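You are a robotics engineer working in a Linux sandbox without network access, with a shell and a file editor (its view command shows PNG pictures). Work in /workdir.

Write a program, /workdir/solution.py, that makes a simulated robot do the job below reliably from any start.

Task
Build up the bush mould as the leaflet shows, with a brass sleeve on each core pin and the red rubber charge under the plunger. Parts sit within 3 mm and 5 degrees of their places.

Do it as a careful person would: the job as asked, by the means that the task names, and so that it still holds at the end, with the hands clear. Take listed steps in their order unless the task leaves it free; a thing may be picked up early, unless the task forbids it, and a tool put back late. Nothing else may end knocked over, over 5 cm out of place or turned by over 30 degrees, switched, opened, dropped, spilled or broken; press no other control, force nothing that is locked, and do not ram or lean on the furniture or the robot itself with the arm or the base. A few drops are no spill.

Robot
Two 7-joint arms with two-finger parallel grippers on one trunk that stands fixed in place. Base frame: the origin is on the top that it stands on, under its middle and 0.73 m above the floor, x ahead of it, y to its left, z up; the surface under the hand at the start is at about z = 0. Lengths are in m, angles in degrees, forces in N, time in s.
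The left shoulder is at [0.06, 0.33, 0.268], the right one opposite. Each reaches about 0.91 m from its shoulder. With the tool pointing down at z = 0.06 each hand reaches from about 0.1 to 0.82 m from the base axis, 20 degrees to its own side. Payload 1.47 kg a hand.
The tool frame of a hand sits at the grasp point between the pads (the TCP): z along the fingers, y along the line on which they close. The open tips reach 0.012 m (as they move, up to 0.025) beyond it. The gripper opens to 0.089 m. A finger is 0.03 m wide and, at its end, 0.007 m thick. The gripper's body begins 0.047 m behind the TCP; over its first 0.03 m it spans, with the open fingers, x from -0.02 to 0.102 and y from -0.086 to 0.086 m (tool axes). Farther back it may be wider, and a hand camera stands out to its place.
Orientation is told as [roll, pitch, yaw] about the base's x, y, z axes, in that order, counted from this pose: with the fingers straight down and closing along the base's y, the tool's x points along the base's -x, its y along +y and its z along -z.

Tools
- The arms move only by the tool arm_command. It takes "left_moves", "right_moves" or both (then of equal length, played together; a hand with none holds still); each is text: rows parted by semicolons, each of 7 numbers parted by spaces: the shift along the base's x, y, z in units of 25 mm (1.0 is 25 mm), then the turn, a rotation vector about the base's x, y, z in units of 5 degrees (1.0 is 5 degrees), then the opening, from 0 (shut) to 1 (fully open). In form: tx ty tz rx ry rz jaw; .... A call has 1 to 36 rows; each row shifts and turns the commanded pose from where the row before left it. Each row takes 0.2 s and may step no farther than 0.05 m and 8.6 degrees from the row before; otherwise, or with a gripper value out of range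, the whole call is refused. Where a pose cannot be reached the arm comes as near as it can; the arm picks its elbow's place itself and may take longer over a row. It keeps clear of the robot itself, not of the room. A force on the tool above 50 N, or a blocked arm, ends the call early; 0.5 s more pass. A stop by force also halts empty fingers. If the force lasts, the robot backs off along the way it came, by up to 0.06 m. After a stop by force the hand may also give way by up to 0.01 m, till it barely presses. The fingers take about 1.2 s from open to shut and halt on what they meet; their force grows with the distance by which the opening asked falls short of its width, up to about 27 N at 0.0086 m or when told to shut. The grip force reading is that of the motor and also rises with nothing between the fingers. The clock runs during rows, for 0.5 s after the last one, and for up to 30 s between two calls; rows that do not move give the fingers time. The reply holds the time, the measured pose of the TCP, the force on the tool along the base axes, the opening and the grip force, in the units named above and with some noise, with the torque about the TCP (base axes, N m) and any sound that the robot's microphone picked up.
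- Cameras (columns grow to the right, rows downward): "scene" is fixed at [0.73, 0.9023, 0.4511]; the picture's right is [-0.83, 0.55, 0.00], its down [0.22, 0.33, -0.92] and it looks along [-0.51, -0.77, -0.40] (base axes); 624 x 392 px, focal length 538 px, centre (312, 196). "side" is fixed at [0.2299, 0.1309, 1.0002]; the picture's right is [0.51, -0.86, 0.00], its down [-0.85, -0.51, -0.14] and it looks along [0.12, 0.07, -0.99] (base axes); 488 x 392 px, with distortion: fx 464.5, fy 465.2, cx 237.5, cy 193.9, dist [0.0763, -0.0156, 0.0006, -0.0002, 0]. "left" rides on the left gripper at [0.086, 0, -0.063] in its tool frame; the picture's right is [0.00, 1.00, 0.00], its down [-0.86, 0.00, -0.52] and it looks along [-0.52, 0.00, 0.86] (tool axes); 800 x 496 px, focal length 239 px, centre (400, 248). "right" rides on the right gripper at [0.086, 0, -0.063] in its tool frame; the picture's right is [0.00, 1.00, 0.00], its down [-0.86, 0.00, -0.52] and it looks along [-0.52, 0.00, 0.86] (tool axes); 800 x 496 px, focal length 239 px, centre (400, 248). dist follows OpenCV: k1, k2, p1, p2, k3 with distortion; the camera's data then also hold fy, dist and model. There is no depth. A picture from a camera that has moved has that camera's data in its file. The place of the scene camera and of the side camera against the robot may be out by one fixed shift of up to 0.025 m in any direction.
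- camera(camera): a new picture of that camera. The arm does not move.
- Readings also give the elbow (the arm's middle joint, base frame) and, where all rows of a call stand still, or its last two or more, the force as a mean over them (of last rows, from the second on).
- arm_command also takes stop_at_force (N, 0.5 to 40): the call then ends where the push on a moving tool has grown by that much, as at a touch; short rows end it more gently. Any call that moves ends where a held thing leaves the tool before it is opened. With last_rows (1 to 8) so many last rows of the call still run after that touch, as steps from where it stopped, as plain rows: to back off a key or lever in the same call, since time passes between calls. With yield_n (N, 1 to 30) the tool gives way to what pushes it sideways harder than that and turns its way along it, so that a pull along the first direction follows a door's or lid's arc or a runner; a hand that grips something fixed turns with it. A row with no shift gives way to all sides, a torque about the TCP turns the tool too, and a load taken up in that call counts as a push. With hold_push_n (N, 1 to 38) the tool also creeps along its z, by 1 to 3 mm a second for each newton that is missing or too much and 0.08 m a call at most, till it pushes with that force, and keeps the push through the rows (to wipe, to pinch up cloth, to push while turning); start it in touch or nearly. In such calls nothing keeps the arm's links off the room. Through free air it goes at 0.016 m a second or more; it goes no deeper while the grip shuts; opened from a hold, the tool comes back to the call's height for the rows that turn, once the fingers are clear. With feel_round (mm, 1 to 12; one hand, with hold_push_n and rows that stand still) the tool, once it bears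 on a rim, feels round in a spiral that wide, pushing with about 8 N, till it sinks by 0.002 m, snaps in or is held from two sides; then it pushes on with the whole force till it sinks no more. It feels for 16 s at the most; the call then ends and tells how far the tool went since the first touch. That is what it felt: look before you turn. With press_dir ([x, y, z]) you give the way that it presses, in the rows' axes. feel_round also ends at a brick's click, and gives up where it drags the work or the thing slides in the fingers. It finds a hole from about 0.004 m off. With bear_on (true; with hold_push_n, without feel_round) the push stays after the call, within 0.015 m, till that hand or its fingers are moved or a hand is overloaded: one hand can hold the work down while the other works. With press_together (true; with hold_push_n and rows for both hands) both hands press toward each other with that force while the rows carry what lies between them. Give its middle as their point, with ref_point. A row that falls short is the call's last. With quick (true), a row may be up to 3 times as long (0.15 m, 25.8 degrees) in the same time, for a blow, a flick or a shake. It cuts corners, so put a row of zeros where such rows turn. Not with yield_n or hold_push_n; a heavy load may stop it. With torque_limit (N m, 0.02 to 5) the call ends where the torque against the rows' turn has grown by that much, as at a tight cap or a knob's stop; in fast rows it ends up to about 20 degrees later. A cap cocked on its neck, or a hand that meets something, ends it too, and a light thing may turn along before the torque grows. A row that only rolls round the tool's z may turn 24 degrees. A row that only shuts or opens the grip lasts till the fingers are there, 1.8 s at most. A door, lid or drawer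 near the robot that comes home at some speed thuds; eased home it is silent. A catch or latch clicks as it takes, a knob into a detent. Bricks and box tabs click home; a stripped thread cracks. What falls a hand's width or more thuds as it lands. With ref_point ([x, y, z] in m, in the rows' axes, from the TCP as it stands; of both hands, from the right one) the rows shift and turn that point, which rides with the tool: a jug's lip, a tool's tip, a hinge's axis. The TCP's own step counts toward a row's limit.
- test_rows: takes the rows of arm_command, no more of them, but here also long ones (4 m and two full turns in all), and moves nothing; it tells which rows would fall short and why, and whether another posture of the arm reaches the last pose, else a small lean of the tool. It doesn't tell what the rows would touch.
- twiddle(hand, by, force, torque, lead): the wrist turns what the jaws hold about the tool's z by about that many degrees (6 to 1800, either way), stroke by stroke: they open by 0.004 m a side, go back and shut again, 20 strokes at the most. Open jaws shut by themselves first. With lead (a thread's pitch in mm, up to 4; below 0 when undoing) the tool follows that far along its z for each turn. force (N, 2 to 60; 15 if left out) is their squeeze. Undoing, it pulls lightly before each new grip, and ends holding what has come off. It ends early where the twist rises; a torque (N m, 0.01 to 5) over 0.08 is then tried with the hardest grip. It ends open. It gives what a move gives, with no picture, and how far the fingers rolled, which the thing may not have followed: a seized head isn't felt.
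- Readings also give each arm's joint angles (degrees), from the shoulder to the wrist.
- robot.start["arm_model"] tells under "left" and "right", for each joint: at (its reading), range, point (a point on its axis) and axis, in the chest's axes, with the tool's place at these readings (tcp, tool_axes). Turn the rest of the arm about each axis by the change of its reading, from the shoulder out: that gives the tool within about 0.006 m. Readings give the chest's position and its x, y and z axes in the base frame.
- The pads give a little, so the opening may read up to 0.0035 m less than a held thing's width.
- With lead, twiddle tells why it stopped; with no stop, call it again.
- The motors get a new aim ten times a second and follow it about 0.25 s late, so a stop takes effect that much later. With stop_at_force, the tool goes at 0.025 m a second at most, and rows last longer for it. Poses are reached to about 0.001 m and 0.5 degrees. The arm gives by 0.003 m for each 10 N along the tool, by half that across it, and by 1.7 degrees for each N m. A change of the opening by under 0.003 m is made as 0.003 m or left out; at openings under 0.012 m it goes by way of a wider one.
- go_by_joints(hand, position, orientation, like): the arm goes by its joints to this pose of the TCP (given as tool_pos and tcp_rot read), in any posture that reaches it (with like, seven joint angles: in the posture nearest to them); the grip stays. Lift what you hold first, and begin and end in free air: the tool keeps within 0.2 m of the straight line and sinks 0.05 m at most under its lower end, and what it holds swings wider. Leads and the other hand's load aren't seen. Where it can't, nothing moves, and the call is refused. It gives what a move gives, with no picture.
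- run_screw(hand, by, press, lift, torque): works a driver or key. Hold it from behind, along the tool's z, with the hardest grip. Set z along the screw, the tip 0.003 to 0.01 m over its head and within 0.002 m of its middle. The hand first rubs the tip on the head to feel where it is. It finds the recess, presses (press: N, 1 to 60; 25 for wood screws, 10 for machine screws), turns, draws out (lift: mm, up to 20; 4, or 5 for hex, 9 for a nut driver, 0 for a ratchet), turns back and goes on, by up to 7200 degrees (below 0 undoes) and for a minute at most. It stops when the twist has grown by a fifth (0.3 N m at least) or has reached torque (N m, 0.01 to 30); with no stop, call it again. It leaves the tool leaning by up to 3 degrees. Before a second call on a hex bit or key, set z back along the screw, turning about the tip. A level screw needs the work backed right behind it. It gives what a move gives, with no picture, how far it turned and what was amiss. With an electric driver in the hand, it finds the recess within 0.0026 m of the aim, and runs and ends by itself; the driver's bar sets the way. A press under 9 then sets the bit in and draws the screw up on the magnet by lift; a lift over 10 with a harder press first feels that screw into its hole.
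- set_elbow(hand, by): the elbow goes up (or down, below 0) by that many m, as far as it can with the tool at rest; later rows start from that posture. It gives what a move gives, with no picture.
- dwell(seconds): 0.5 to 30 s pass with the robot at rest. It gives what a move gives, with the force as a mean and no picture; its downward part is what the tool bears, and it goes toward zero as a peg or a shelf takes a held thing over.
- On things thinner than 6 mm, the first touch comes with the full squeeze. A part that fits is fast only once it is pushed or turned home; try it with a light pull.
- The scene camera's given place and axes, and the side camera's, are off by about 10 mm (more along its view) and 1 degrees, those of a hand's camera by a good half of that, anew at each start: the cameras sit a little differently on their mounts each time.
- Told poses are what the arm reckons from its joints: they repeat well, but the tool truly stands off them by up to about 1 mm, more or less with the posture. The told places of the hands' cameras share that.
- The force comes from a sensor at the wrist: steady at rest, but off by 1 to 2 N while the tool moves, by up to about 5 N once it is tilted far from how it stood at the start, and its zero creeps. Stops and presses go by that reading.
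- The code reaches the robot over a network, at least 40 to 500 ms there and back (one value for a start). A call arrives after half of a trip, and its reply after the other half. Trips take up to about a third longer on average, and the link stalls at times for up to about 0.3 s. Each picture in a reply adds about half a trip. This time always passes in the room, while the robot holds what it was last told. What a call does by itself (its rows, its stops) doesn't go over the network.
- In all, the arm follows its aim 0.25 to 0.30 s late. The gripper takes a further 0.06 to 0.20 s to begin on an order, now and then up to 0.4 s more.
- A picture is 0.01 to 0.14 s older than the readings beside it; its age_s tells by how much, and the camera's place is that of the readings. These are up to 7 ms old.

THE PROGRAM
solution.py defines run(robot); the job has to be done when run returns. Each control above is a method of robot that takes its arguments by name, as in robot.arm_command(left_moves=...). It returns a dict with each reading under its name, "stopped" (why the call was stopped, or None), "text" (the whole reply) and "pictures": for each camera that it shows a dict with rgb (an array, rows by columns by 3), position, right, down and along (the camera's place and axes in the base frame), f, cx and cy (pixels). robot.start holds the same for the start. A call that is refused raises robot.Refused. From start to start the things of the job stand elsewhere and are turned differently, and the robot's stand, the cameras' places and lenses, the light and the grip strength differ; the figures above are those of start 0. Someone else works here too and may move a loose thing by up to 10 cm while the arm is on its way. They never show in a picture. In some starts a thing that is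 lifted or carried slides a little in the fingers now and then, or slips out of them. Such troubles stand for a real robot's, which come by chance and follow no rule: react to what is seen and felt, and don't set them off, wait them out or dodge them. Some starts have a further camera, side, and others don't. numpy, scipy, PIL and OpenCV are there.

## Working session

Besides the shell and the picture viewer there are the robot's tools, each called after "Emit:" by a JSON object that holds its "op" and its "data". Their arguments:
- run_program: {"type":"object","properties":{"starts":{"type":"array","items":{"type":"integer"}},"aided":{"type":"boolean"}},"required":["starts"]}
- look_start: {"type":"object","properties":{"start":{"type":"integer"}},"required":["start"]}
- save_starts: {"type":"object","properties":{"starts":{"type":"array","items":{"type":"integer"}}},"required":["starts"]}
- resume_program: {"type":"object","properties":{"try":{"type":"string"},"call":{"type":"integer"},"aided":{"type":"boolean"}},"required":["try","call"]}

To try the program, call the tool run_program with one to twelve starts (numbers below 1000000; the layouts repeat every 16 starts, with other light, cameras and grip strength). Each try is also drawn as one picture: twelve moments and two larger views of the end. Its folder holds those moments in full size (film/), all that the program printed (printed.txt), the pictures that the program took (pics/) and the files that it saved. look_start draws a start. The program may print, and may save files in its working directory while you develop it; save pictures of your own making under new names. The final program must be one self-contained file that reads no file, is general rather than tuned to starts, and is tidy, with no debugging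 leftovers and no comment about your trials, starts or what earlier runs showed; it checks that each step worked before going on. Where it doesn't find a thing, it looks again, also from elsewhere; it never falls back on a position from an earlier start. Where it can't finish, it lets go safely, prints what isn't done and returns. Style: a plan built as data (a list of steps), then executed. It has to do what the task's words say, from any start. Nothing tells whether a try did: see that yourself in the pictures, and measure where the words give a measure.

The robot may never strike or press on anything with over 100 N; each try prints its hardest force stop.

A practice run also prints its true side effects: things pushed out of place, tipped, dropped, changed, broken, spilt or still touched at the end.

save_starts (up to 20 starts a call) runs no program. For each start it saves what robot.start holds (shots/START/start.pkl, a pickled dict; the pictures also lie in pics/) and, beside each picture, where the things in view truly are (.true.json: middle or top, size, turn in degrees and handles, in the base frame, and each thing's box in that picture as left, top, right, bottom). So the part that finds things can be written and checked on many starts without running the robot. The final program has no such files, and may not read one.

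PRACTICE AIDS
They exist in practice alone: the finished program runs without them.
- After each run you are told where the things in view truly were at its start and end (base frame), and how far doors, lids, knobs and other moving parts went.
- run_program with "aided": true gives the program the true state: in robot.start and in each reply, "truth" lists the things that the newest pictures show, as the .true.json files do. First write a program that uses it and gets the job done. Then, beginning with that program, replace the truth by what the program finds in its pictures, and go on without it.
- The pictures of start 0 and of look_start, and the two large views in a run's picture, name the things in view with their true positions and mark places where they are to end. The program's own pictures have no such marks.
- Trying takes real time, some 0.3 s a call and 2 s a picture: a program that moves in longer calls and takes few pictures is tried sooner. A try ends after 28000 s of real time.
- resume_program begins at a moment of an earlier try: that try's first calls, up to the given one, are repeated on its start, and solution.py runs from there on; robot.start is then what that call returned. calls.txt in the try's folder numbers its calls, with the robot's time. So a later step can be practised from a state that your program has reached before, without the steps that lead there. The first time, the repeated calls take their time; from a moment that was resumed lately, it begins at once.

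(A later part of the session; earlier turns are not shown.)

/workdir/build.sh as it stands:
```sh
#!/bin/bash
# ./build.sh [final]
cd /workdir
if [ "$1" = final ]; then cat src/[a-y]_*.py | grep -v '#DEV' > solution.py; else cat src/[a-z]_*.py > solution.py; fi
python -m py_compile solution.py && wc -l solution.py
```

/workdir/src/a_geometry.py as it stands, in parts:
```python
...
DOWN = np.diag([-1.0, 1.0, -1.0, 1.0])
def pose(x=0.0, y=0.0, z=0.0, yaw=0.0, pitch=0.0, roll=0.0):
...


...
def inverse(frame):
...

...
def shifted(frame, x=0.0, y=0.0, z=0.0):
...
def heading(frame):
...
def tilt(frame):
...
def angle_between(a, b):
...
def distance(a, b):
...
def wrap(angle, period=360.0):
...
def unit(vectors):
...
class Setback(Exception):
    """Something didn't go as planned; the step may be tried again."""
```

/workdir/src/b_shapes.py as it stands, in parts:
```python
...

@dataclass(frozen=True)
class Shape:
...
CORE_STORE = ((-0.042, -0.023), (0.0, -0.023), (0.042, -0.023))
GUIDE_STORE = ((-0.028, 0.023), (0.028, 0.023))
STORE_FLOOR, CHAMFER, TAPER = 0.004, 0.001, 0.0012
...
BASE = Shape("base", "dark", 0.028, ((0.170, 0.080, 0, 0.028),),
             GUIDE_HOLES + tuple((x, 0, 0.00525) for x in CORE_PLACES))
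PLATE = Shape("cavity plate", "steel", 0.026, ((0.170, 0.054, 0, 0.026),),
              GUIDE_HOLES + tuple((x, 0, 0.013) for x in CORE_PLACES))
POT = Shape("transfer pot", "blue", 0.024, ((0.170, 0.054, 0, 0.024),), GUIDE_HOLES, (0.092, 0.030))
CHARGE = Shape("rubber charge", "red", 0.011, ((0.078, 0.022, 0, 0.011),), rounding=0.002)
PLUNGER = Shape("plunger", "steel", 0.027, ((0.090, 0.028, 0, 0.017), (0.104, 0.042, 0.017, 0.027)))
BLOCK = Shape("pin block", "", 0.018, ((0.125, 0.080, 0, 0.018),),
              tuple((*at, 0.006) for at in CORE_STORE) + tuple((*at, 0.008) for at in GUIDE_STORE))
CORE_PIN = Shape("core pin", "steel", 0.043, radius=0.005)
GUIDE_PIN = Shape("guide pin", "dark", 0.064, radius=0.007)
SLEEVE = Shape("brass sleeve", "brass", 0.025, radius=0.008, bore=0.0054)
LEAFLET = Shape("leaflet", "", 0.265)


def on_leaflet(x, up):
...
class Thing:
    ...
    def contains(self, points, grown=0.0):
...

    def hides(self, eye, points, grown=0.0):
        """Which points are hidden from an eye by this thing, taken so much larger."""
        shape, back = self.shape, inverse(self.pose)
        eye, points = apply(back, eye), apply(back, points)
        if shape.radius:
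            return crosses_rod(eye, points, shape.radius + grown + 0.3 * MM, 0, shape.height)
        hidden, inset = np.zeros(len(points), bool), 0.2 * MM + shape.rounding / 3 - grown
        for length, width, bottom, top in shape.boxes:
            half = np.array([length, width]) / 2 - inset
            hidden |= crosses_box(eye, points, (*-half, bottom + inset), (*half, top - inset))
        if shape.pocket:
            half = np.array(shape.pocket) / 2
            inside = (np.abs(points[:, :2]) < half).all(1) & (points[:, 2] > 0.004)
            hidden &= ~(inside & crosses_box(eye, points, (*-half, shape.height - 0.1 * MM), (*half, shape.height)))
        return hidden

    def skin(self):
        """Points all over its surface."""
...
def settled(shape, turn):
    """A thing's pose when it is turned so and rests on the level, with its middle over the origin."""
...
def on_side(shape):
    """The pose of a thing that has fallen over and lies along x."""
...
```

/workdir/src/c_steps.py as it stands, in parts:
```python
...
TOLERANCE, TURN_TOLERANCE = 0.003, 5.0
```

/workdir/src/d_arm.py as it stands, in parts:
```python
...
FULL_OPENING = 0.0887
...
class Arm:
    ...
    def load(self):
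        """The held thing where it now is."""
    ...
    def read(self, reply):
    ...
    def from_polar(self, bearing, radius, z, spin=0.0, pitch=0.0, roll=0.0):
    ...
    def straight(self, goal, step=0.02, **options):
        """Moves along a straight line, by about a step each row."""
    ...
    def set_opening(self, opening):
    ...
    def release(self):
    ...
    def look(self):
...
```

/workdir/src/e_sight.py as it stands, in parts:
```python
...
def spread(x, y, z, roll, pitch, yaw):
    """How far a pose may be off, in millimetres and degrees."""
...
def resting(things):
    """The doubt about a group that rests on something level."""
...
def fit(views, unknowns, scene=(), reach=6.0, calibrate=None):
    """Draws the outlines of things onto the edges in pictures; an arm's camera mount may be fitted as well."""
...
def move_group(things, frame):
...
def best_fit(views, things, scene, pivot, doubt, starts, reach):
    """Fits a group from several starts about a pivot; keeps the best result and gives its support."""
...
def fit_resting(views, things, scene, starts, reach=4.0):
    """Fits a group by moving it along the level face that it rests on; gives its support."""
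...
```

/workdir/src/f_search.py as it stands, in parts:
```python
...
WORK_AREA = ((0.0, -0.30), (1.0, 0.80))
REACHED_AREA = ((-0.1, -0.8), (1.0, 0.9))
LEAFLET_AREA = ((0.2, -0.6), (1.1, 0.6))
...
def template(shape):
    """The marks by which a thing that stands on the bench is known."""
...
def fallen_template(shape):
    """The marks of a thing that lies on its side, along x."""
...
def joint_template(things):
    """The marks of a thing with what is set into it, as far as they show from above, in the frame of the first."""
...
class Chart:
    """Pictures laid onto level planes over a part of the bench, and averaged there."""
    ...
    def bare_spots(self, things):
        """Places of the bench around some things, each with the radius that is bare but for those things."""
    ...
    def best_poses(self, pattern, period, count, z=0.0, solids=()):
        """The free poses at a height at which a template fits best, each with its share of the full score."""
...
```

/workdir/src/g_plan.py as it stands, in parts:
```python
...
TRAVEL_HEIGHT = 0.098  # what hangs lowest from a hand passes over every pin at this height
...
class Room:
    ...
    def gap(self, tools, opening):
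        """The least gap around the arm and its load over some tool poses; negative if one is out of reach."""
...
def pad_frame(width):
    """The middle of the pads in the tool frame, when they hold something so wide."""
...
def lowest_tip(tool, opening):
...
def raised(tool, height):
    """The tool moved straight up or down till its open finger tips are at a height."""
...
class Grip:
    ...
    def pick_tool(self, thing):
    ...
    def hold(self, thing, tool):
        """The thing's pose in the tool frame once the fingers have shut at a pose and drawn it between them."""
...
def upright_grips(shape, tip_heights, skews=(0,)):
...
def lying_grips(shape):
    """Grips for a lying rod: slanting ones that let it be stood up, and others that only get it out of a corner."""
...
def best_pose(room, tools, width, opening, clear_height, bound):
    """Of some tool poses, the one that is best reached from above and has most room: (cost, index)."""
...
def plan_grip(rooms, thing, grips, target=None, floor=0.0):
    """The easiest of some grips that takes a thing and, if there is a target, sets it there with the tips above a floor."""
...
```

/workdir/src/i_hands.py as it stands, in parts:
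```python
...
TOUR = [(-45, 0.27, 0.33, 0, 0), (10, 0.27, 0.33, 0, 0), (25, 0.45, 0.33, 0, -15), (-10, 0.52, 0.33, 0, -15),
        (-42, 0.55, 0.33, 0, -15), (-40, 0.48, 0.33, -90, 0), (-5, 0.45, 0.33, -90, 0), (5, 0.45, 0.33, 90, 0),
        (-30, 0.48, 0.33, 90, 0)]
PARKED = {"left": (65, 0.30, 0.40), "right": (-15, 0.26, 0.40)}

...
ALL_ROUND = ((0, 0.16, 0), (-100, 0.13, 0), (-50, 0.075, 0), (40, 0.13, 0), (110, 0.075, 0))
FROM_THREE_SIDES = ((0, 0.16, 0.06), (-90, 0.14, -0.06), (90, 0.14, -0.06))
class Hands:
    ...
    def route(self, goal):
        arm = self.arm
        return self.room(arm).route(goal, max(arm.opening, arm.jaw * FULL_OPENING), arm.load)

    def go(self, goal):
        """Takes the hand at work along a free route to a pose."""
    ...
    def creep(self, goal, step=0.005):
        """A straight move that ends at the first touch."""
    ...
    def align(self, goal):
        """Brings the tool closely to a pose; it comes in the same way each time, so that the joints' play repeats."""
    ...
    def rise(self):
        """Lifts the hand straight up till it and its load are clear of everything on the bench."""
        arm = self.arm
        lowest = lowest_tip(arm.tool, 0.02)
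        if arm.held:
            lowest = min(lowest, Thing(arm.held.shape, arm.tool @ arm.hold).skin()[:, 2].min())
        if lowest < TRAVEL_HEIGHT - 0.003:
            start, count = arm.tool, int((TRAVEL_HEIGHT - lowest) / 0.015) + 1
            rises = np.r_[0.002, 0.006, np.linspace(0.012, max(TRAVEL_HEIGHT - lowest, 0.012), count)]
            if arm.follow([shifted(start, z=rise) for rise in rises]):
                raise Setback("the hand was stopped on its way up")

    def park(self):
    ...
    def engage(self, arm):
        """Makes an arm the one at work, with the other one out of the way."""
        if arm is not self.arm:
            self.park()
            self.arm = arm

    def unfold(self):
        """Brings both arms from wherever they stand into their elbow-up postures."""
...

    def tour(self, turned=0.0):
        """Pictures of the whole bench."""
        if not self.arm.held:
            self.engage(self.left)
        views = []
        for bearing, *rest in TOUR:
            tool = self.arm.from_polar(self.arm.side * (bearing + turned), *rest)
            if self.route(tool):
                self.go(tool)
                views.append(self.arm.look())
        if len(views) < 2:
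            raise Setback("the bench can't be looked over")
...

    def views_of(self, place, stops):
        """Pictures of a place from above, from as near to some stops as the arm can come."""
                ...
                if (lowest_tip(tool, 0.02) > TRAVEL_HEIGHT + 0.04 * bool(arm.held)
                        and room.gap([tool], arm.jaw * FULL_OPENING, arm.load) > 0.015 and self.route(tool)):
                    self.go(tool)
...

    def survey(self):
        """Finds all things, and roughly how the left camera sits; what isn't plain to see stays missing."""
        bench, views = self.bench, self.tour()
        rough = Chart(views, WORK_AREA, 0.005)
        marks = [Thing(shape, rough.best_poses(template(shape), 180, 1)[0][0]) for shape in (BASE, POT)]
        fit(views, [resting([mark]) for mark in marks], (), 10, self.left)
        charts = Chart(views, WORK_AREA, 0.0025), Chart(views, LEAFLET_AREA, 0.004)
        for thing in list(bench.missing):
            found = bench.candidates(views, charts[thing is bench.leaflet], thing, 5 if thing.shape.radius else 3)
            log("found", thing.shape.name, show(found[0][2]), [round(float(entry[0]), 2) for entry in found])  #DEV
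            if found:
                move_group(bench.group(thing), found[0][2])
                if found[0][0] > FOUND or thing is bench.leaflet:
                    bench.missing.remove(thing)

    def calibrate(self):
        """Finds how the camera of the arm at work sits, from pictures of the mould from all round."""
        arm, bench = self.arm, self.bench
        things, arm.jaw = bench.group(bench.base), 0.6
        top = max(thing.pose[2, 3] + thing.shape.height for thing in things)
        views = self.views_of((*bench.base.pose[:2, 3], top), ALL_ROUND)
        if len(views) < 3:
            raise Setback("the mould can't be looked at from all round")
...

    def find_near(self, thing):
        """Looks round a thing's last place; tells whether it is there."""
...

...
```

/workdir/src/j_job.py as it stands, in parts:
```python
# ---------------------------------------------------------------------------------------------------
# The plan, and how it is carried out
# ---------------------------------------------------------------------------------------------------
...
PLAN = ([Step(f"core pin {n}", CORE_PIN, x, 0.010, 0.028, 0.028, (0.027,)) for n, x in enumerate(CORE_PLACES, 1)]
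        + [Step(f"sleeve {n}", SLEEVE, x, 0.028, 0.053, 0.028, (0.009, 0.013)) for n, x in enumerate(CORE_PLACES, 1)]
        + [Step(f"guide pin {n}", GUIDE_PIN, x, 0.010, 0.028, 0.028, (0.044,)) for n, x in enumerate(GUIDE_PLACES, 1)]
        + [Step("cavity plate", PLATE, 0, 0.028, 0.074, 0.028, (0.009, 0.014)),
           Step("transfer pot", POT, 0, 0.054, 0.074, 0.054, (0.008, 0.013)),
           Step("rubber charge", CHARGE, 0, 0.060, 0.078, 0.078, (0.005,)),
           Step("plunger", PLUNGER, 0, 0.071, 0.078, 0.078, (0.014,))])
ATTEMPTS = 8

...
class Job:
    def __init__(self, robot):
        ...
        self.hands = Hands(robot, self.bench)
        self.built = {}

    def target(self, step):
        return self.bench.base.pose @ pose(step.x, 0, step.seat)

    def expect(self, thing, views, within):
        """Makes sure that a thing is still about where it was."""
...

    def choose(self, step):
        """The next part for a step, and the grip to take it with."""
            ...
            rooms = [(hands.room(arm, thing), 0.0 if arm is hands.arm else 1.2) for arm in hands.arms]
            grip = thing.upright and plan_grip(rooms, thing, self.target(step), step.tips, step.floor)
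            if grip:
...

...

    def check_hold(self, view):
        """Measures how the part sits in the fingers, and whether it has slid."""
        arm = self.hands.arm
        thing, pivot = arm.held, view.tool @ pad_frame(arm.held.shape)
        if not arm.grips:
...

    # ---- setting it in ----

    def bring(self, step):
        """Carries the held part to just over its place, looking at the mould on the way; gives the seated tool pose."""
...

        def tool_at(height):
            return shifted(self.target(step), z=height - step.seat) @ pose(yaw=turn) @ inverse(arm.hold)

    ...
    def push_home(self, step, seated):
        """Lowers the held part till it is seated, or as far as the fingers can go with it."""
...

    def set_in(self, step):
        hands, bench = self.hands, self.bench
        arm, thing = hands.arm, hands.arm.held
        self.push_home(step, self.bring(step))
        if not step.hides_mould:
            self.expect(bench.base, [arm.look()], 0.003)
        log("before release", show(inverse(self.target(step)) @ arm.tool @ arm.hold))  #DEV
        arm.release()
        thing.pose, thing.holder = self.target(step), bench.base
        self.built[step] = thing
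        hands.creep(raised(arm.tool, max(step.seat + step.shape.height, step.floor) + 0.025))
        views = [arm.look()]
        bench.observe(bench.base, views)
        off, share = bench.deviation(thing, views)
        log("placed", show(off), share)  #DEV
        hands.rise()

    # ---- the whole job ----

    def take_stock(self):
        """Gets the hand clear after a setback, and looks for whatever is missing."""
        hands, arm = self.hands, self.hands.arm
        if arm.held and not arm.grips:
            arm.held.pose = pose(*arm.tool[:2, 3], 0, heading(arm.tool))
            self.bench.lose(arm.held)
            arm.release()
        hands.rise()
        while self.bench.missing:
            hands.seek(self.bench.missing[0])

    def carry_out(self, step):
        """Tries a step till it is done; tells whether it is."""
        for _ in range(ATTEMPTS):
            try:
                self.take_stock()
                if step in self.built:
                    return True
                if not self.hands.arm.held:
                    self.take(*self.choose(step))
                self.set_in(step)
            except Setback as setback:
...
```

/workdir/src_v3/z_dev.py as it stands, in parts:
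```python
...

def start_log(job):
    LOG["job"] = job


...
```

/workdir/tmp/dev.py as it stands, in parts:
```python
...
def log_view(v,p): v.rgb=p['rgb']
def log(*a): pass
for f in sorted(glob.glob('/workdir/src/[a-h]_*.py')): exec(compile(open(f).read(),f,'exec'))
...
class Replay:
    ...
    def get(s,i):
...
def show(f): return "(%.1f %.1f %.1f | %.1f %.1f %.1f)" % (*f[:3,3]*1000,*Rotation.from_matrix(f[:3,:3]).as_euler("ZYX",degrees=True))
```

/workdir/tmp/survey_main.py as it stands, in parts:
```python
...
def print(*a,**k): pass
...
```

View /workdir/tmp/a.png

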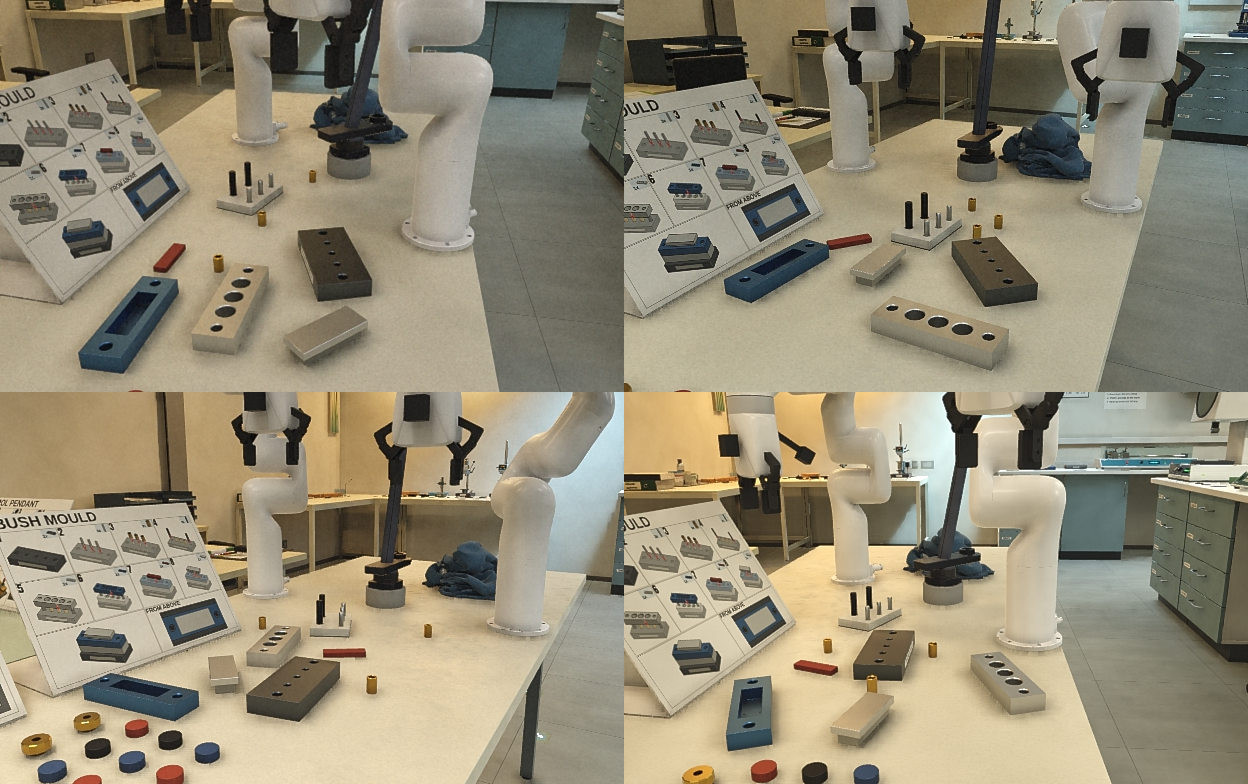

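```bash
cd /workdir && cat > src/h_bench.py <<'E'
# ---------------------------------------------------------------------------------------------------
# Keeping track of the things
# ---------------------------------------------------------------------------------------------------

SURE, PLAIN, LIKELY = 0.66, 0.55, 0.42  # support: in any picture, in pictures from all round, if nothing fits better
FAINT, FAIR = 0.2, 0.6                  # template scores
FOUND = 0.3                             # support times template score that a thing needs at a new place
STAY = [pose()]
NUDGES = STAY + [pose(x, y) for x, y in ((0.005, 0), (-0.005, 0), (0, 0.005), (0, -0.005))]


def period_of(thing):
    """By how much a thing has to turn on the bench to look the same again; 0 if it always does."""
    if thing.shape.radius:
        return 0 if thing.upright else 180
    return 360 if thing.shape in (BLOCK, LEAFLET) or not thing.upright else 180


@dataclass
class Sighting:
    pose: np.ndarray
    support: float
    score: float = FAIR
    holder: Thing = None

    @property
    def merit(self):
        return self.support * self.score


class Bench:
    """What is known of the things, and how pictures bring that up to date."""

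    def __init__(self):
        self.base, self.block, self.leaflet, self.pot = (Thing(shape, pose()) for shape in (BASE, BLOCK, LEAFLET, POT))
        self.things = [self.base, self.block, self.leaflet, self.pot]
        self.things += [Thing(shape, pose()) for shape in (PLATE, CHARGE, PLUNGER, SLEEVE, SLEEVE, SLEEVE)]
        self.things += [Thing(shape, pose(*at, STORE_FLOOR), self.block) for shape in STORES for at in STORES[shape]]
        self.missing = [thing for thing in self.things if not thing.holder]
        self.spots = np.zeros((0, 3))  # where parts may be put down, and how much room there is

    @property
    def scene(self):
        return [thing for thing in self.things if (thing.holder or thing) not in self.missing]

    def group(self, thing):
        """A thing's holder, or itself, with all that is set into it."""
        root = thing.holder or thing
        return [root] + [other for other in self.things if other.holder is root]

    def lose(self, thing):
        root = thing.holder or thing
        if root not in self.missing:
            self.missing.append(root)

    def accept(self, thing, sighting):
        move_group(self.group(thing), sighting.pose)
        thing.holder = sighting.holder
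        if thing in self.missing:
            self.missing.remove(thing)

    def target(self, step):
        play = inverse(self.base.pose) @ self.pot.pose if step.follows_pot and self.pot.holder else pose()
        return self.base.pose @ pose(step.x, 0, step.seat) @ pose(*step.follows_pot * play[:2, 3], 0, wrap(heading(play), 180))

    def filled(self, shape, place):
        return any(thing.holder and thing.shape is shape and distance(thing.pose, place) < 0.008 for thing in self.things)

    def is_done(self, step):
        return self.filled(step.shape, self.target(step))

    def free_spots(self, shape):
        """Where there is room to put a part down, the nearest to the mould first."""
        room = np.hypot(shape.length, shape.height) / 2 + 0.02
        spots = self.spots[self.spots[:, 2] > room] * (1, 1, 0)
        for thing in self.scene:
            if thing.shape is not LEAFLET and thing.bottom < 0.005:
                spots = spots[~thing.contains(spots, room + 0.02)]
        return spots[np.argsort(np.linalg.norm(spots - self.base.middle, axis=1))]

    def in_socket(self, thing, place, holder, views):
        """How a part shows in a place of the block or the mould; it counts as set in only if it sits true."""
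        before, thing.pose = thing.pose, place
        doubt = spread(0.5, 0.5, 4, 0.5, 0.5, 0.01) if thing.shape.radius else spread(3, 3, 1.5, 1.5, 1.5, 3)
        share = best_fit(views, [thing], self.scene, place, doubt, STAY, 5.0)
        off, thing.pose = inverse(place) @ thing.pose, before
        log("in socket", thing.shape.name, show(off), share)  #DEV
        if distance(off, pose()) > TOLERANCE or angle_between(off, pose()) > TURN_TOLERANCE:
            return Sighting(place @ off, share)
        return Sighting(place if thing.shape.radius else place @ pose(*off[:2, 3], 0, heading(off)), share, FAIR, holder)

    def in_sockets(self, thing, views):
        places = [(self.block.pose @ pose(*at, STORE_FLOOR), self.block) for at in STORES.get(thing.shape, ())]
        places += [(self.target(step), self.base) for step in PLAN if step.shape is thing.shape]
        return [self.in_socket(thing, *place, views) for place in places if not self.filled(thing.shape, place[0])]

    def sightings(self, views, chart, thing, count, starts=STAY, fallen=False):
        """Where a thing's group shows, the best first; a fallen part may be on its side, or on or in another thing."""
        things = self.group(thing)
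        root, before, shape = things[0], things[0].pose, things[0].shape
        others = [other for other in self.scene if other not in things]
        solids = [other for other in others if other.shape is not LEAFLET]
        found, postures, levels = [], [pose() if root.upright else on_side(shape)], {max(round(root.bottom, 3), 0.0)}
        if fallen and shape not in (BASE, BLOCK):
            found, postures = self.in_sockets(root, views), [pose(), on_side(shape)]
            levels = {0.0} | {round(other.top, 3) for other in solids if other.shape.boxes}
        for posture, z in itertools.product(postures, levels):
            move_group(things, posture)
            pattern = joint_template(things) if root.upright else fallen_template(shape)
            for frame, score in chart.best_poses(pattern, period_of(root), 2 if z else count, z, solids):
                if score > FAINT:
                    move_group(things, frame @ posture)
                    share = fit_resting(views, things, others + things, starts, 3.0 if len(views) > 3 else 4.0)
                    if not any(root.overlaps(other) for other in solids):
                        found.append(Sighting(root.pose, share, score))
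        move_group(things, before)
        return sorted(found, key=lambda sighting: -sighting.merit)

    def observe(self, thing, views):
        """Finds a thing's group at its last place or near it; tells how far it has moved, or None."""
        things = self.group(thing)
        root, before, middle = things[0], things[0].pose, things[0].middle
        for starts in (STAY, NUDGES):
            move_group(things, before)
            share = fit_resting(views, things, self.scene, starts)
            if share >= SURE:
                break
        else:
            log("   doubt", root.shape.name, share, show(root.pose))  #DEV
            chart = Chart(views, (middle[:2] - 0.13, middle[:2] + 0.13), 0.0015 if root.shape.radius else 0.002)
            found = self.sightings(views, chart, root, 4, NUDGES)
            log_sightings("   search", root, found)  #DEV
            if found and found[0].merit > FOUND and found[0].support > share + 0.08:
                move_group(things, found[0].pose)
            elif share < LIKELY:
                move_group(things, before)
                return None
        if root.upright:
            turn = heading(root.pose) - heading(before)
            move_group(things, root.pose @ pose(yaw=(wrap(turn, period_of(root)) if period_of(root) else 0.0) - turn))
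        moved = np.linalg.norm(root.middle - middle) + np.radians(angle_between(root.pose, before)) * root.shape.length / 2
        log("seen", root.shape.name, share, show(root.pose), "moved %.1f" % (moved * 1000))  #DEV
        return moved


E
python - <<'E'
p='src/b_shapes.py';s=open(p).read()
s=s.replace('''LEAFLET = Shape("leaflet", "", 0.265)
''','''LEAFLET = Shape("leaflet", "", 0.265)
STORES = {CORE_PIN: CORE_STORE, GUIDE_PIN: GUIDE_STORE}
''')
s=s.replace('''    def hides(self, eye''','''    def overlaps(self, other):
        return self.shape is not LEAFLET and (other.contains(self.skin(), -0.003).any() or other.contains(self.middle))

    def hides(self, eye''')
open(p,'w').write(s)

p='src/i_hands.py';s=open(p).read()
s=s.replace('''PARKED = {''','''SWEEP = [(bearing, 0.3, 0.33, spin, 0) for spin, bearings in ((0, (-60, -20, 20, 60)), (90, (45, 0, -45))) for bearing in bearings]
PARKED = {''')
s=s.replace("max(arm.opening, arm.jaw * FULL_OPENING), arm.load)","max(arm.opening, arm.jaw * FULL_OPENING))")
s=s.replace("arm.jaw * FULL_OPENING, arm.load) > 0.015","arm.jaw * FULL_OPENING) > 0.015")
s=s.replace('''        lowest = lowest_tip(arm.tool, 0.02)
        if arm.held:
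            lowest = min(lowest, Thing(arm.held.shape, arm.tool @ arm.hold).skin()[:, 2].min())
''','''        lowest = min(lowest_tip(arm.tool, 0.02), arm.load.bottom if arm.held else np.inf)
''')
s=s.replace('''        """Makes an arm the one at work, with the other one out of the way."""
        if arm is not self.arm:
            self.park()
            self.arm = arm
''','''        """Makes an arm the one at work, with its camera calibrated and the other one out of the way."""
        if arm is not self.arm:
            self.park()
            self.arm = arm
        if not arm.calibrated and self.bench.base not in self.bench.missing:
            self.calibrate()
''')
a=s.index('    def tour(');b=s.index('    def views_of')
s=s[:a]+'''    def tour(self, stops):
        """Pictures of the bench from some poses about the shoulder."""
        views = []
        for bearing, *rest in stops:
            tool = self.arm.from_polar(self.arm.side * bearing, *rest)
            if self.route(tool):
                self.go(tool)
                views.append(self.arm.look())
        return views

'''+s[b:]
a=s.index('    def survey(');b=s.index('    def calibrate')
s=s[:a]+'''    def survey(self):
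        """Finds all things, and roughly how the left camera sits; what isn't plain to see stays missing."""
        bench, views = self.bench, self.tour(TOUR)
        if len(views) < 3:
            raise Setback("the bench can't be looked over")
        rough = Chart(views, WORK_AREA, 0.005)
        landmarks = [Thing(shape, frame) for shape in (BASE, POT) for frame, _ in rough.best_poses(template(shape), 180, 1)]
        fit(views, [resting([landmark]) for landmark in landmarks], (), 10, self.left)
        charts = Chart(views, WORK_AREA, 0.0025), Chart(views, LEAFLET_AREA, 0.004)
        for thing in list(bench.missing):
            found = bench.sightings(views, charts[thing is bench.leaflet], thing, 5 if thing.shape.radius else 3, NUDGES if thing is bench.leaflet else STAY)
            log_sightings("found", thing, found)  #DEV
            if found:
                bench.accept(thing, found[0])
                if found[0].merit < FOUND and thing is not bench.leaflet:
                    bench.lose(thing)
        bench.spots = charts[0].bare_spots([thing for thing in bench.scene if thing is not bench.leaflet])

'''+s[b:]
s=s.replace('''        things, arm.jaw = bench.group(bench.base), 0.6
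        top = max(thing.pose[2, 3] + thing.shape.height for thing in things)
        views = self.views_of((*bench.base.pose[:2, 3], top), ALL_ROUND)
''','''        things, arm.jaw = bench.group(bench.base), 0.6
        views = self.views_of((*bench.base.pose[:2, 3], max(thing.top for thing in things)), ALL_ROUND)
''')
a=s.index('    def find_near')
s=s[:a]+'''    def look_round(self, place, within):
        """Pictures of a place from three sides, and their chart so far around it."""
        views = self.views_of((*place[:2], 0.02), FROM_THREE_SIDES)
        return views, Chart(views, (place[:2] - within, place[:2] + within), 0.0015)

    def searches(self, thing):
        """Pictures and charts in which a missing thing may show: of its last place, then of ever more of the bench."""
        yield self.look_round(thing.middle, 0.2)
        for arm, stops in ((self.left, TOUR), (self.left, SWEEP), (self.right, SWEEP)):
            if not self.arm.held:
                self.engage(arm)
            views = self.tour(stops)
            yield views, Chart(views, REACHED_AREA, 0.0025)

    def seek(self, thing):
        """Looks for a missing thing, and looks again from close by wherever it seems to show."""
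        bench = self.bench
        for views, chart in self.searches(thing):
            found = bench.sightings(views, chart, thing, 5, NUDGES, fallen=True) if views else []
            log_sightings("seek", thing, found)  #DEV
            for sighting in [sighting for sighting in found if sighting.support > 0.35][:3]:
                views, chart = self.look_round(Thing(thing.shape, sighting.pose).middle, 0.03)
                close = bench.sightings(views, chart, thing, 2, NUDGES, fallen=True) if len(views) > 1 else []
                log_sightings("close", thing, close)  #DEV
                if any(sighting.support > PLAIN for sighting in close):
                    bench.accept(thing, max(close, key=lambda sighting: sighting.support))
                    return
        raise Setback(f"the {thing.shape.name} can't be found")


'''
open(p,'w').write(s)

p='src/j_job.py';s=open(p).read()
a=s.index('@dataclass(frozen=True)');b=s.index('ATTEMPTS = 8')
s=s[:a]+s[b:]
s=s.replace("# The plan, and how it is carried out","# Carrying out the plan").replace("ATTEMPTS = 8","ATTEMPTS = 12")
s=s.replace('''        self.built = {}

    def target(self, step):
        return self.bench.base.pose @ pose(step.x, 0, step.seat)
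''','')
s=s.replace('self.target(step)','self.bench.target(step)')
a=s.index('    def choose');b=s.index('    def check_hold')
s=s[:a]+'''    def rooms(self, thing):
        """The room that each arm has around a thing, with the cost of using that arm."""
        return [(self.hands.room(arm, thing), 0.0 if arm is self.hands.arm else 1.2) for arm in self.hands.arms]

    def fetch(self, step):
        """Takes a part for a step; if none can go straight to its place, one is first brought to where it can."""
        bench, shape = self.bench, step.shape
        parts = [thing for thing in bench.scene if thing.shape is shape and thing.holder is not bench.base]
        parts.sort(key=lambda thing: distance(thing.pose, bench.base.pose))
        for thing in parts:
            grip = thing.upright and plan_grip(self.rooms(thing), thing, upright_grips(shape, step.tips), bench.target(step), step.floor)
            if grip:
                return self.take(thing, grip)
        for thing in parts:
            if not (thing.upright or shape.radius):
                return self.tip_back(thing)
            grips = upright_grips(shape, step.tips, (0, 6, -6, 12, -12, 18, -18)) if thing.upright else lying_grips(shape)
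            grip = plan_grip(self.rooms(thing), thing, grips)
            if grip:
                self.take(thing, grip)
                return self.put_down()
        raise Setback("there is no way to grip it")

    def take(self, thing, grip):
        """Comes down over a part, looking at it twice, grips it and lifts it."""
        hands, arm = self.hands, grip.arm
        log("grip", arm.name, grip.cost, show(grip.pads @ DOWN), grip.width, grip.opening, grip.skew)  #DEV
        hands.engage(arm)
        arm.jaw, slack = grip.opening / FULL_OPENING, 0.0 if thing.upright else 0.005
        hands.go(raised(grip.pick_tool(thing), max(TRAVEL_HEIGHT, thing.top + 0.03)))
        self.expect(thing, [arm.look()], 0.008 + slack)
        hands.creep(raised(grip.pick_tool(thing), thing.top + 0.012))
        self.expect(thing, [arm.look()], 0.005 + slack)
        pick = grip.pick_tool(thing)
        if hands.room(arm, thing).gap([pick], grip.opening) <= 0:
            raise Setback("there is no room for the hand")
        hands.align(shifted(pick, z=arm.tool[2, 3] - pick[2, 3]))
        hands.creep(pick, 0.003)
        log("at pick", show(inverse(pick) @ arm.tool))  #DEV
        if thing.upright:
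            view = arm.look()
            self.expect(thing, [view], 0.003)
            if thing.holder:
                best_fit([view], [thing], self.bench.scene, thing.pose, spread(1, 1, 0.1, 0.1, 0.1, 0.01), STAY, 3.0)
        arm.set_opening(0)
        thing.holder, arm.held, arm.width = None, thing, grip.width
        arm.hold = arm.firm_hold = grip.hold(thing, arm.tool)
        if not arm.grips:
            raise Setback("the grip missed")
        hands.rise()
        self.check_hold(arm.look())

'''+s[b:]
s=s.replace("view.tool @ pad_frame(arm.held.shape)","view.tool @ pad_frame(arm.width)")
s=s.replace('''    # ---- setting it in ----
''','''    # ---- setting a part to rights ----

    def find_rest(self):
        """A tool pose that stands the held part on a free spot or, failing that, lays it there as it hangs."""
        arm, room = self.hands.arm, self.hands.room(self.hands.arm)
        shape = arm.held.shape
        for posture, lowest in ((pose(), -0.003), (settled(shape, arm.load.pose), -np.inf)):
            tool = posture @ inverse(arm.hold)
            tips = lowest_tip(tool, arm.width)
            for spot in self.bench.free_spots(shape)[:80:2] if tips > lowest else ():
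                tools = [pose(*spot[:2], max(0, 0.001 - tips), yaw) @ tool for yaw in range(0, 360, 20)]
                index = best_pose(room, tools, arm.width, arm.width + 0.008, TRAVEL_HEIGHT, 1.0)[1]
                if index is not None and self.hands.route(shifted(tools[index], z=TRAVEL_HEIGHT)):
                    return tools[index]
        raise Setback("there is nowhere to put it down")

    def put_down(self):
        hands, arm = self.hands, self.hands.arm
        hands.rise()
        hands.go(shifted(self.find_rest(), z=TRAVEL_HEIGHT))
        self.check_hold(arm.look())
        rest, thing = self.find_rest(), arm.held
        hands.go(shifted(rest, z=TRAVEL_HEIGHT))
        hands.creep(shifted(rest, z=0.008))
        touched = arm.straight(shifted(rest, z=-0.006), 0.001, stop_at_force=3)
        if not (touched and arm.grips):
            raise Setback("it didn't come to rest")
        turn = pose(yaw=heading(arm.load.pose)) if arm.load.upright else on_side(thing.shape)
        thing.pose = shifted(settled(thing.shape, turn if arm.load.upright else arm.load.pose), *arm.load.middle[:2])
        log("put down", show(arm.load.pose))  #DEV
        arm.release()
        hands.rise()
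        if not thing.upright:
            self.bench.lose(thing)

    def tip_back(self, thing):
        """Pushes a flat part that lies on its side over onto its underside."""
        way = unit(-thing.pose[:3, 2] * (1, 1, 0))
        start = pose(*(thing.middle - way * (thing.shape.height / 2 + 0.02))[:2], 0, np.degrees(np.arctan2(way[1], way[0])))
        tools = [raised(start @ pose(yaw=yaw, pitch=lean) @ DOWN, thing.top - 0.008) for yaw in (90, -90) for lean in (0, 20, -20)]
        for room, _ in sorted(self.rooms(thing), key=lambda entry: entry[1]):
            free = [tool for tool in tools if room.gap([shifted(tool, *share * way) for share in (0, 0.02, 0.04)], 0) > 0.002]
            if free:
                self.hands.engage(room.arm)
                room.arm.jaw = 0.0
                self.hands.go(raised(free[0], TRAVEL_HEIGHT))
                self.bench.lose(thing)
                self.hands.creep(free[0])
                self.hands.creep(shifted(free[0], *0.04 * way), 0.003)
                return
        raise Setback("it lies on its side, with no room to tip it back")

    # ---- setting it in ----
''')
s=s.replace("@ pose(yaw=turn) @ inverse(arm.hold)","@ turn @ inverse(arm.hold)")
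a=s.index('    def set_in')
s=s[:a]+'''    def set_in(self, step):
        hands, bench = self.hands, self.bench
        arm, thing = hands.arm, hands.arm.held
        self.push_home(step, self.bring(step))
        if not step.hides_mould:
            self.expect(bench.base, [arm.look()], 0.003)
        log("before release", show(inverse(bench.target(step)) @ arm.load.pose))  #DEV
        arm.release()
        thing.pose = bench.target(step)
        bench.lose(thing)
        hands.creep(raised(arm.tool, max(thing.top, step.floor) + 0.025))
        self.check_place(step, thing, [arm.look()])

    def check_place(self, step, thing, views):
        """Counts a part as set in if it plainly sits true; if not, it stays missing and is looked at from all round."""
        bench = self.bench
        bench.accept(thing, Sighting(bench.target(step), 0.0))
        bench.observe(bench.base, views)
        sighting = bench.in_socket(thing, bench.target(step), bench.base, views)
        if sighting.holder and sighting.support > PLAIN:
            bench.accept(thing, sighting)
        else:
            bench.lose(thing)

    # ---- the whole job ----

    def take_stock(self):
        """Gets the hand clear after a setback, and looks for whatever is missing."""
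        hands, arm = self.hands, self.hands.arm
        if arm.held and not arm.grips:
            arm.held.pose = pose(*arm.load.middle[:2], 0, heading(arm.tool))
            self.bench.lose(arm.held)
            arm.release()
        hands.rise()
        while self.bench.missing:
            hands.seek(self.bench.missing[0])

    def carry_out(self, step):
        """Tries a step till it is done; tells whether it is. A part that twice won't go in is gripped anew."""
        hands, tries_with_hold = self.hands, 0
        for _ in range(ATTEMPTS):
            try:
                self.take_stock()
                if self.bench.is_done(step):
                    return True
                if hands.arm.held and tries_with_hold >= 2:
                    self.put_down()
                if not hands.arm.held:
                    tries_with_hold = 0
                    self.fetch(step)
                if hands.arm.held:
                    tries_with_hold += 1
                    self.set_in(step)
            except Setback as setback:
                print(f"{step.title}: {setback}")
                log("SETBACK", setback)  #DEV
                if "found" in str(setback) or "no way" in str(setback): break  #DEV
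        return self.bench.is_done(step)

    def withdraw(self):
        """Lets go of whatever is still held, and takes the hands clear."""
        hands = self.hands
        for action in (self.put_down, hands.park) if hands.arm.held and hands.arm.grips else (hands.park,):
            try:
                action()
            except Setback as setback:
                print(f"withdrawing: {setback}")


def run(robot):
    job = Job(robot)
    start_log(job)  #DEV
    steps = list(PLAN)
    try:
        job.hands.unfold()
        job.hands.survey()
        while steps and job.carry_out(steps[0]):
            log("==== done:", steps[0].title)  #DEV
            steps.pop(0)
    except Setback as setback:
        print(setback)
    job.withdraw()
    print("Not done: " + ", ".join(step.title for step in steps) if steps else "The mould is built.")


'''
open(p,'w').write(s)

p='src/z_dev.py';s=open(p).read()
s=s.replace('''def start_log''','''def log_sightings(tag, thing, found):
    log(tag, thing.shape.name, *["%s%s%s %.2f*%.2f" % ((Thing(thing.shape, f.pose).middle * 1000).round().astype(int).tolist(), "u" if tilt(f.pose) < 20 else "l", "S" if f.holder else "", f.support, f.score) for f in found[:3]])


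def start_log''')
open(p,'w').write(s)
E
sed -i 's/^def log(\*a): pass/def log(*a): pass\ndef log_sightings(*a): pass\ndef show(f): return ""/' tmp/dev.py; ./build.sh; grep -n "\.load\b" src/*.py | cut -c1-150
```

```text
1853 solution.py
src/e_sight.py:21:        self.load = arm.held and Thing(arm.held.shape, self.tool @ arm.hold)
src/e_sight.py:48:        return hidden | self.load.hides(self.camera[:3, 3], points, grown) if self.load else hidden
src/i_hands.py:59:        lowest = min(lowest_tip(arm.tool, 0.02), arm.load.bottom if arm.held else np.inf)
src/j_job.py:100:        view.load = Thing(thing.shape, view.tool @ arm.hold)
src/j_job.py:109:        for posture, lowest in ((pose(), -0.003), (settled(shape, arm.load.pose), -np.inf)):
src/j_job.py:130:        turn = pose(yaw=heading(arm.load.pose)) if arm.load.upright else on_side(thing.shape)
src/j_job.py:131:        thing.pose = shifted(settled(thing.shape, turn if arm.load.upright else arm.load.pose), *arm.load.middle[:2])
src/j_job.py:132:        log("put down", show(arm.load.pose))  #DEV
src/j_job.py:214:        log("before release", show(inverse(bench.target(step)) @ arm.load.pose))  #DEV
src/j_job.py:238:            arm.held.pose = pose(*arm.load.middle[:2], 0, heading(arm.tool))
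src/z_dev.py:42:    near = [t for t in true_things() if TRUE_NAMES.get(t["name"], t["name"]) == view.load.shape.name]
src/z_dev.py:44:        t = min(near, key=lambda t: np.linalg.norm(np.array(t["centre"]) - view.load.middle))
src/z_dev.py:45:        log("   true-est", ((np.array(t["centre"]) - view.load.middle) @ view.tool[:3, :3] * 1000).round(1).tolist(), "tilt true", t["
```

```bash
cd /workdir && python - <<'E'
p='src/j_job.py';s=open(p).read()
a=s.index('        turn = pose(yaw=heading(arm.load.pose)) if');b=s.index('    def tip_back')
s=s[:a]+'''        log("put down", show(arm.load.pose))  #DEV
        thing.pose = pose(*arm.load.middle[:2], 0, heading(arm.load.pose))
        if not arm.load.upright:
            self.bench.lose(thing)
        arm.release()
        hands.rise()

'''+s[b:]
open(p,'w').write(s)
p='src/i_hands.py';s=open(p).read()
s=s.replace('''        views = self.views_of((*place[:2], 0.02), FROM_THREE_SIDES)
        return''','''        bench, views = self.bench, self.views_of((*place[:2], 0.02), FROM_THREE_SIDES)
        for holder in (bench.base, bench.block):
            if views and holder not in bench.missing and np.linalg.norm(holder.middle - place) < 0.15:
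                bench.observe(holder, views)
        return''')
s=s.replace('''        yield self.look_round(thing.middle, 0.2)
''','''        self.engage(self.arm)
        yield self.look_round(thing.middle, 0.2)
''')
open(p,'w').write(s)
E
cat > tmp/inject.py <<'E'


INJECT = {"rng": None, "count": {}}
plain_take = Job.take


def dropping_take(self, thing, grip):
    plain_take(self, thing, grip)
    rng = INJECT["rng"] = INJECT["rng"] or np.random.default_rng(int(abs(self.bench.base.pose[0, 3]) * 1e5))
    name, arm = thing.shape.name, self.hands.arm
    if INJECT["count"].get(name, 0) < DROPS.get(name, 0) and arm.load.upright:
        INJECT["count"][name] = INJECT["count"].get(name, 0) + 1
        goal = shifted(arm.tool, *rng.normal(0, 0.004, 2), -0.02)
        goal[:3, :3] = (pose(pitch=rng.normal(0, 7), roll=rng.normal(0, 7)) @ goal)[:3, :3]
        arm.straight(goal)
        arm.set_opening(arm.width + 0.008)
        arm.set_opening(0)
        log("INJECTED DROP", name)
        raise Setback("dropped for the test")


Job.take = dropping_take
E
./build.sh && (cat tmp/inject.py; echo 'DROPS = {"core pin": 1, "brass sleeve": 1, "guide pin": 1, "plunger": 1}') >> solution.py
cat > tmp/brief.sh <<'E'
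#!/bin/bash
# key lines of a run's log
grep -E "SETBACK|STOPPED|SOUND|SLID|INJECT|^seek|^close|put down|Traceback|Error|File|^grip.*(right)|doubt" $1/log.txt | cut -c1-${2:-170}
E
chmod +x tmp/brief.sh
```

```text
1856 solution.py
```

Emit:
{"op": "run_program", "data": {"starts": [2,4], "aided": true}}

```text
start 2: the program ran to its end; ended at 778 s after 320 calls; force stops 0; side effects: none; picture: runs/012_start2/film.png
truly, at the start (base frame, m): mould base middle [0.264, 0.358, 0.014], turned -41.0 degrees; core pin middle [0.377, 0.167, 0.026], turned 123.0 degrees; core pin middle [0.342, 0.144, 0.026], turned 123.0 degrees; core pin middle [0.306, 0.121, 0.026], turned 123.0 degrees; guide pin middle [0.39, 0.121, 0.036], turned 123.0 degrees; guide pin middle [0.344, 0.091, 0.036], turned 123.0 degrees; brass sleeve middle [0.429, 0.068, 0.013], turned -139.0 degrees; brass sleeve middle [0.313, 0.242, 0.013], turned 69.0 degrees; brass sleeve middle [0.264, 0.034, 0.013], turned -171.0 degrees; cavity plate middle [0.525, 0.447, 0.013], turned -100.0 degrees; transfer pot middle [0.58, 0.275, 0.012], turned 74.0 degrees; rubber charge middle [0.71, 0.38, 0.006], turned 4.0 degrees; mould plunger middle [0.387, 0.528, 0.014], turned -16.0 degrees; mould leaflet middle [0.631, 0.035, 0.133], turned -137.0 degrees; pin block middle [0.354, 0.125, 0.009], turned -147.0 degrees
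truly, at the end (base frame, m): mould base middle [0.264, 0.358, 0.014], turned -41.0 degrees; core pin middle [0.238, 0.38, 0.032], turned -29.0 degrees; core pin middle [0.29, 0.336, 0.032], turned 170.0 degrees; core pin middle [0.265, 0.358, 0.032], turned 144.0 degrees; guide pin middle [0.39, 0.121, 0.036], turned 123.0 degrees; guide pin middle [0.343, 0.091, 0.036], turned 123.0 degrees; brass sleeve middle [0.265, 0.358, 0.041], turned -64.0 degrees; brass sleeve middle [0.369, 0.42, 0.007], turned 113.0 degrees; brass sleeve middle [0.291, 0.336, 0.041], turned -93.0 degrees; cavity plate middle [0.525, 0.447, 0.013], turned -100.0 degrees; transfer pot middle [0.58, 0.275, 0.012], turned 74.0 degrees; rubber charge middle [0.71, 0.38, 0.006], turned 4.0 degrees; mould plunger middle [0.387, 0.528, 0.014], turned -16.0 degrees
core pin 1: dropped for the test
sleeve 1: dropped for the test
sleeve 3: the hand was stopped on its way up
sleeve 3: there is no way to grip it
Not done: sleeve 3, guide pin 1, guide pin 2, cavity plate, transfer pot, rubber charge, plunger

start 4: the program ran to its end; ended at 528 s after 228 calls; force stops 0; side effects: none; picture: runs/012_start4/film.png
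truly, at the start (base frame, m): mould base middle [0.255, 0.27, 0.014], turned 2.0 degrees; core pin middle [0.392, 0.206, 0.026], turned 125.0 degrees; core pin middle [0.358, 0.182, 0.026], turned 125.0 degrees; core pin middle [0.324, 0.158, 0.026], turned 125.0 degrees; guide pin middle [0.407, 0.16, 0.036], turned 125.0 degrees; guide pin middle [0.361, 0.128, 0.036], turned 125.0 degrees; brass sleeve middle [0.382, 0.458, 0.013], turned -141.0 degrees; brass sleeve middle [0.529, 0.311, 0.013], turned -57.0 degrees; brass sleeve middle [0.334, 0.408, 0.013], turned 176.0 degrees; cavity plate middle [0.47, 0.367, 0.013], turned -144.0 degrees; transfer pot middle [0.608, 0.3, 0.012], turned 47.0 degrees; rubber charge middle [0.529, 0.175, 0.006], turned -171.0 degrees; mould plunger middle [0.487, 0.578, 0.014], turned 170.0 degrees; pin block middle [0.371, 0.163, 0.009], turned -145.0 degrees; mould leaflet middle [0.658, 0.063, 0.133], turned -140.0 degrees; rubber puck middle [0.619, 0.583, 0.006], turned 135.0 degrees
truly, at the end (base frame, m): mould base middle [0.255, 0.27, 0.014], turned 2.0 degrees; core pin middle [0.255, 0.27, 0.032], turned 132.0 degrees; core pin middle [0.221, 0.268, 0.032], turned 49.0 degrees; core pin middle [0.288, 0.271, 0.032], turned 120.0 degrees; guide pin middle [0.407, 0.16, 0.036], turned 125.0 degrees; guide pin middle [0.361, 0.128, 0.036], turned 125.0 degrees; brass sleeve middle [0.22, 0.268, 0.041], turned -155.0 degrees; brass sleeve middle [0.255, 0.27, 0.041], turned -39.0 degrees; brass sleeve middle [0.462, 0.413, 0.007], turned 77.0 degrees; cavity plate middle [0.47, 0.367, 0.013], turned -144.0 degrees; transfer pot middle [0.608, 0.3, 0.012], turned 47.0 degrees; rubber charge middle [0.529, 0.175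, 0.006], turned -171.0 degrees; mould plunger middle [0.487, 0.578, 0.014], turned 170.0 degrees
core pin 1: dropped for the test
sleeve 1: dropped for the test
sleeve 3: there is no way to grip it
Not done: sleeve 3, guide pin 1, guide pin 2, cavity plate, transfer pot, rubber charge, plunger
```

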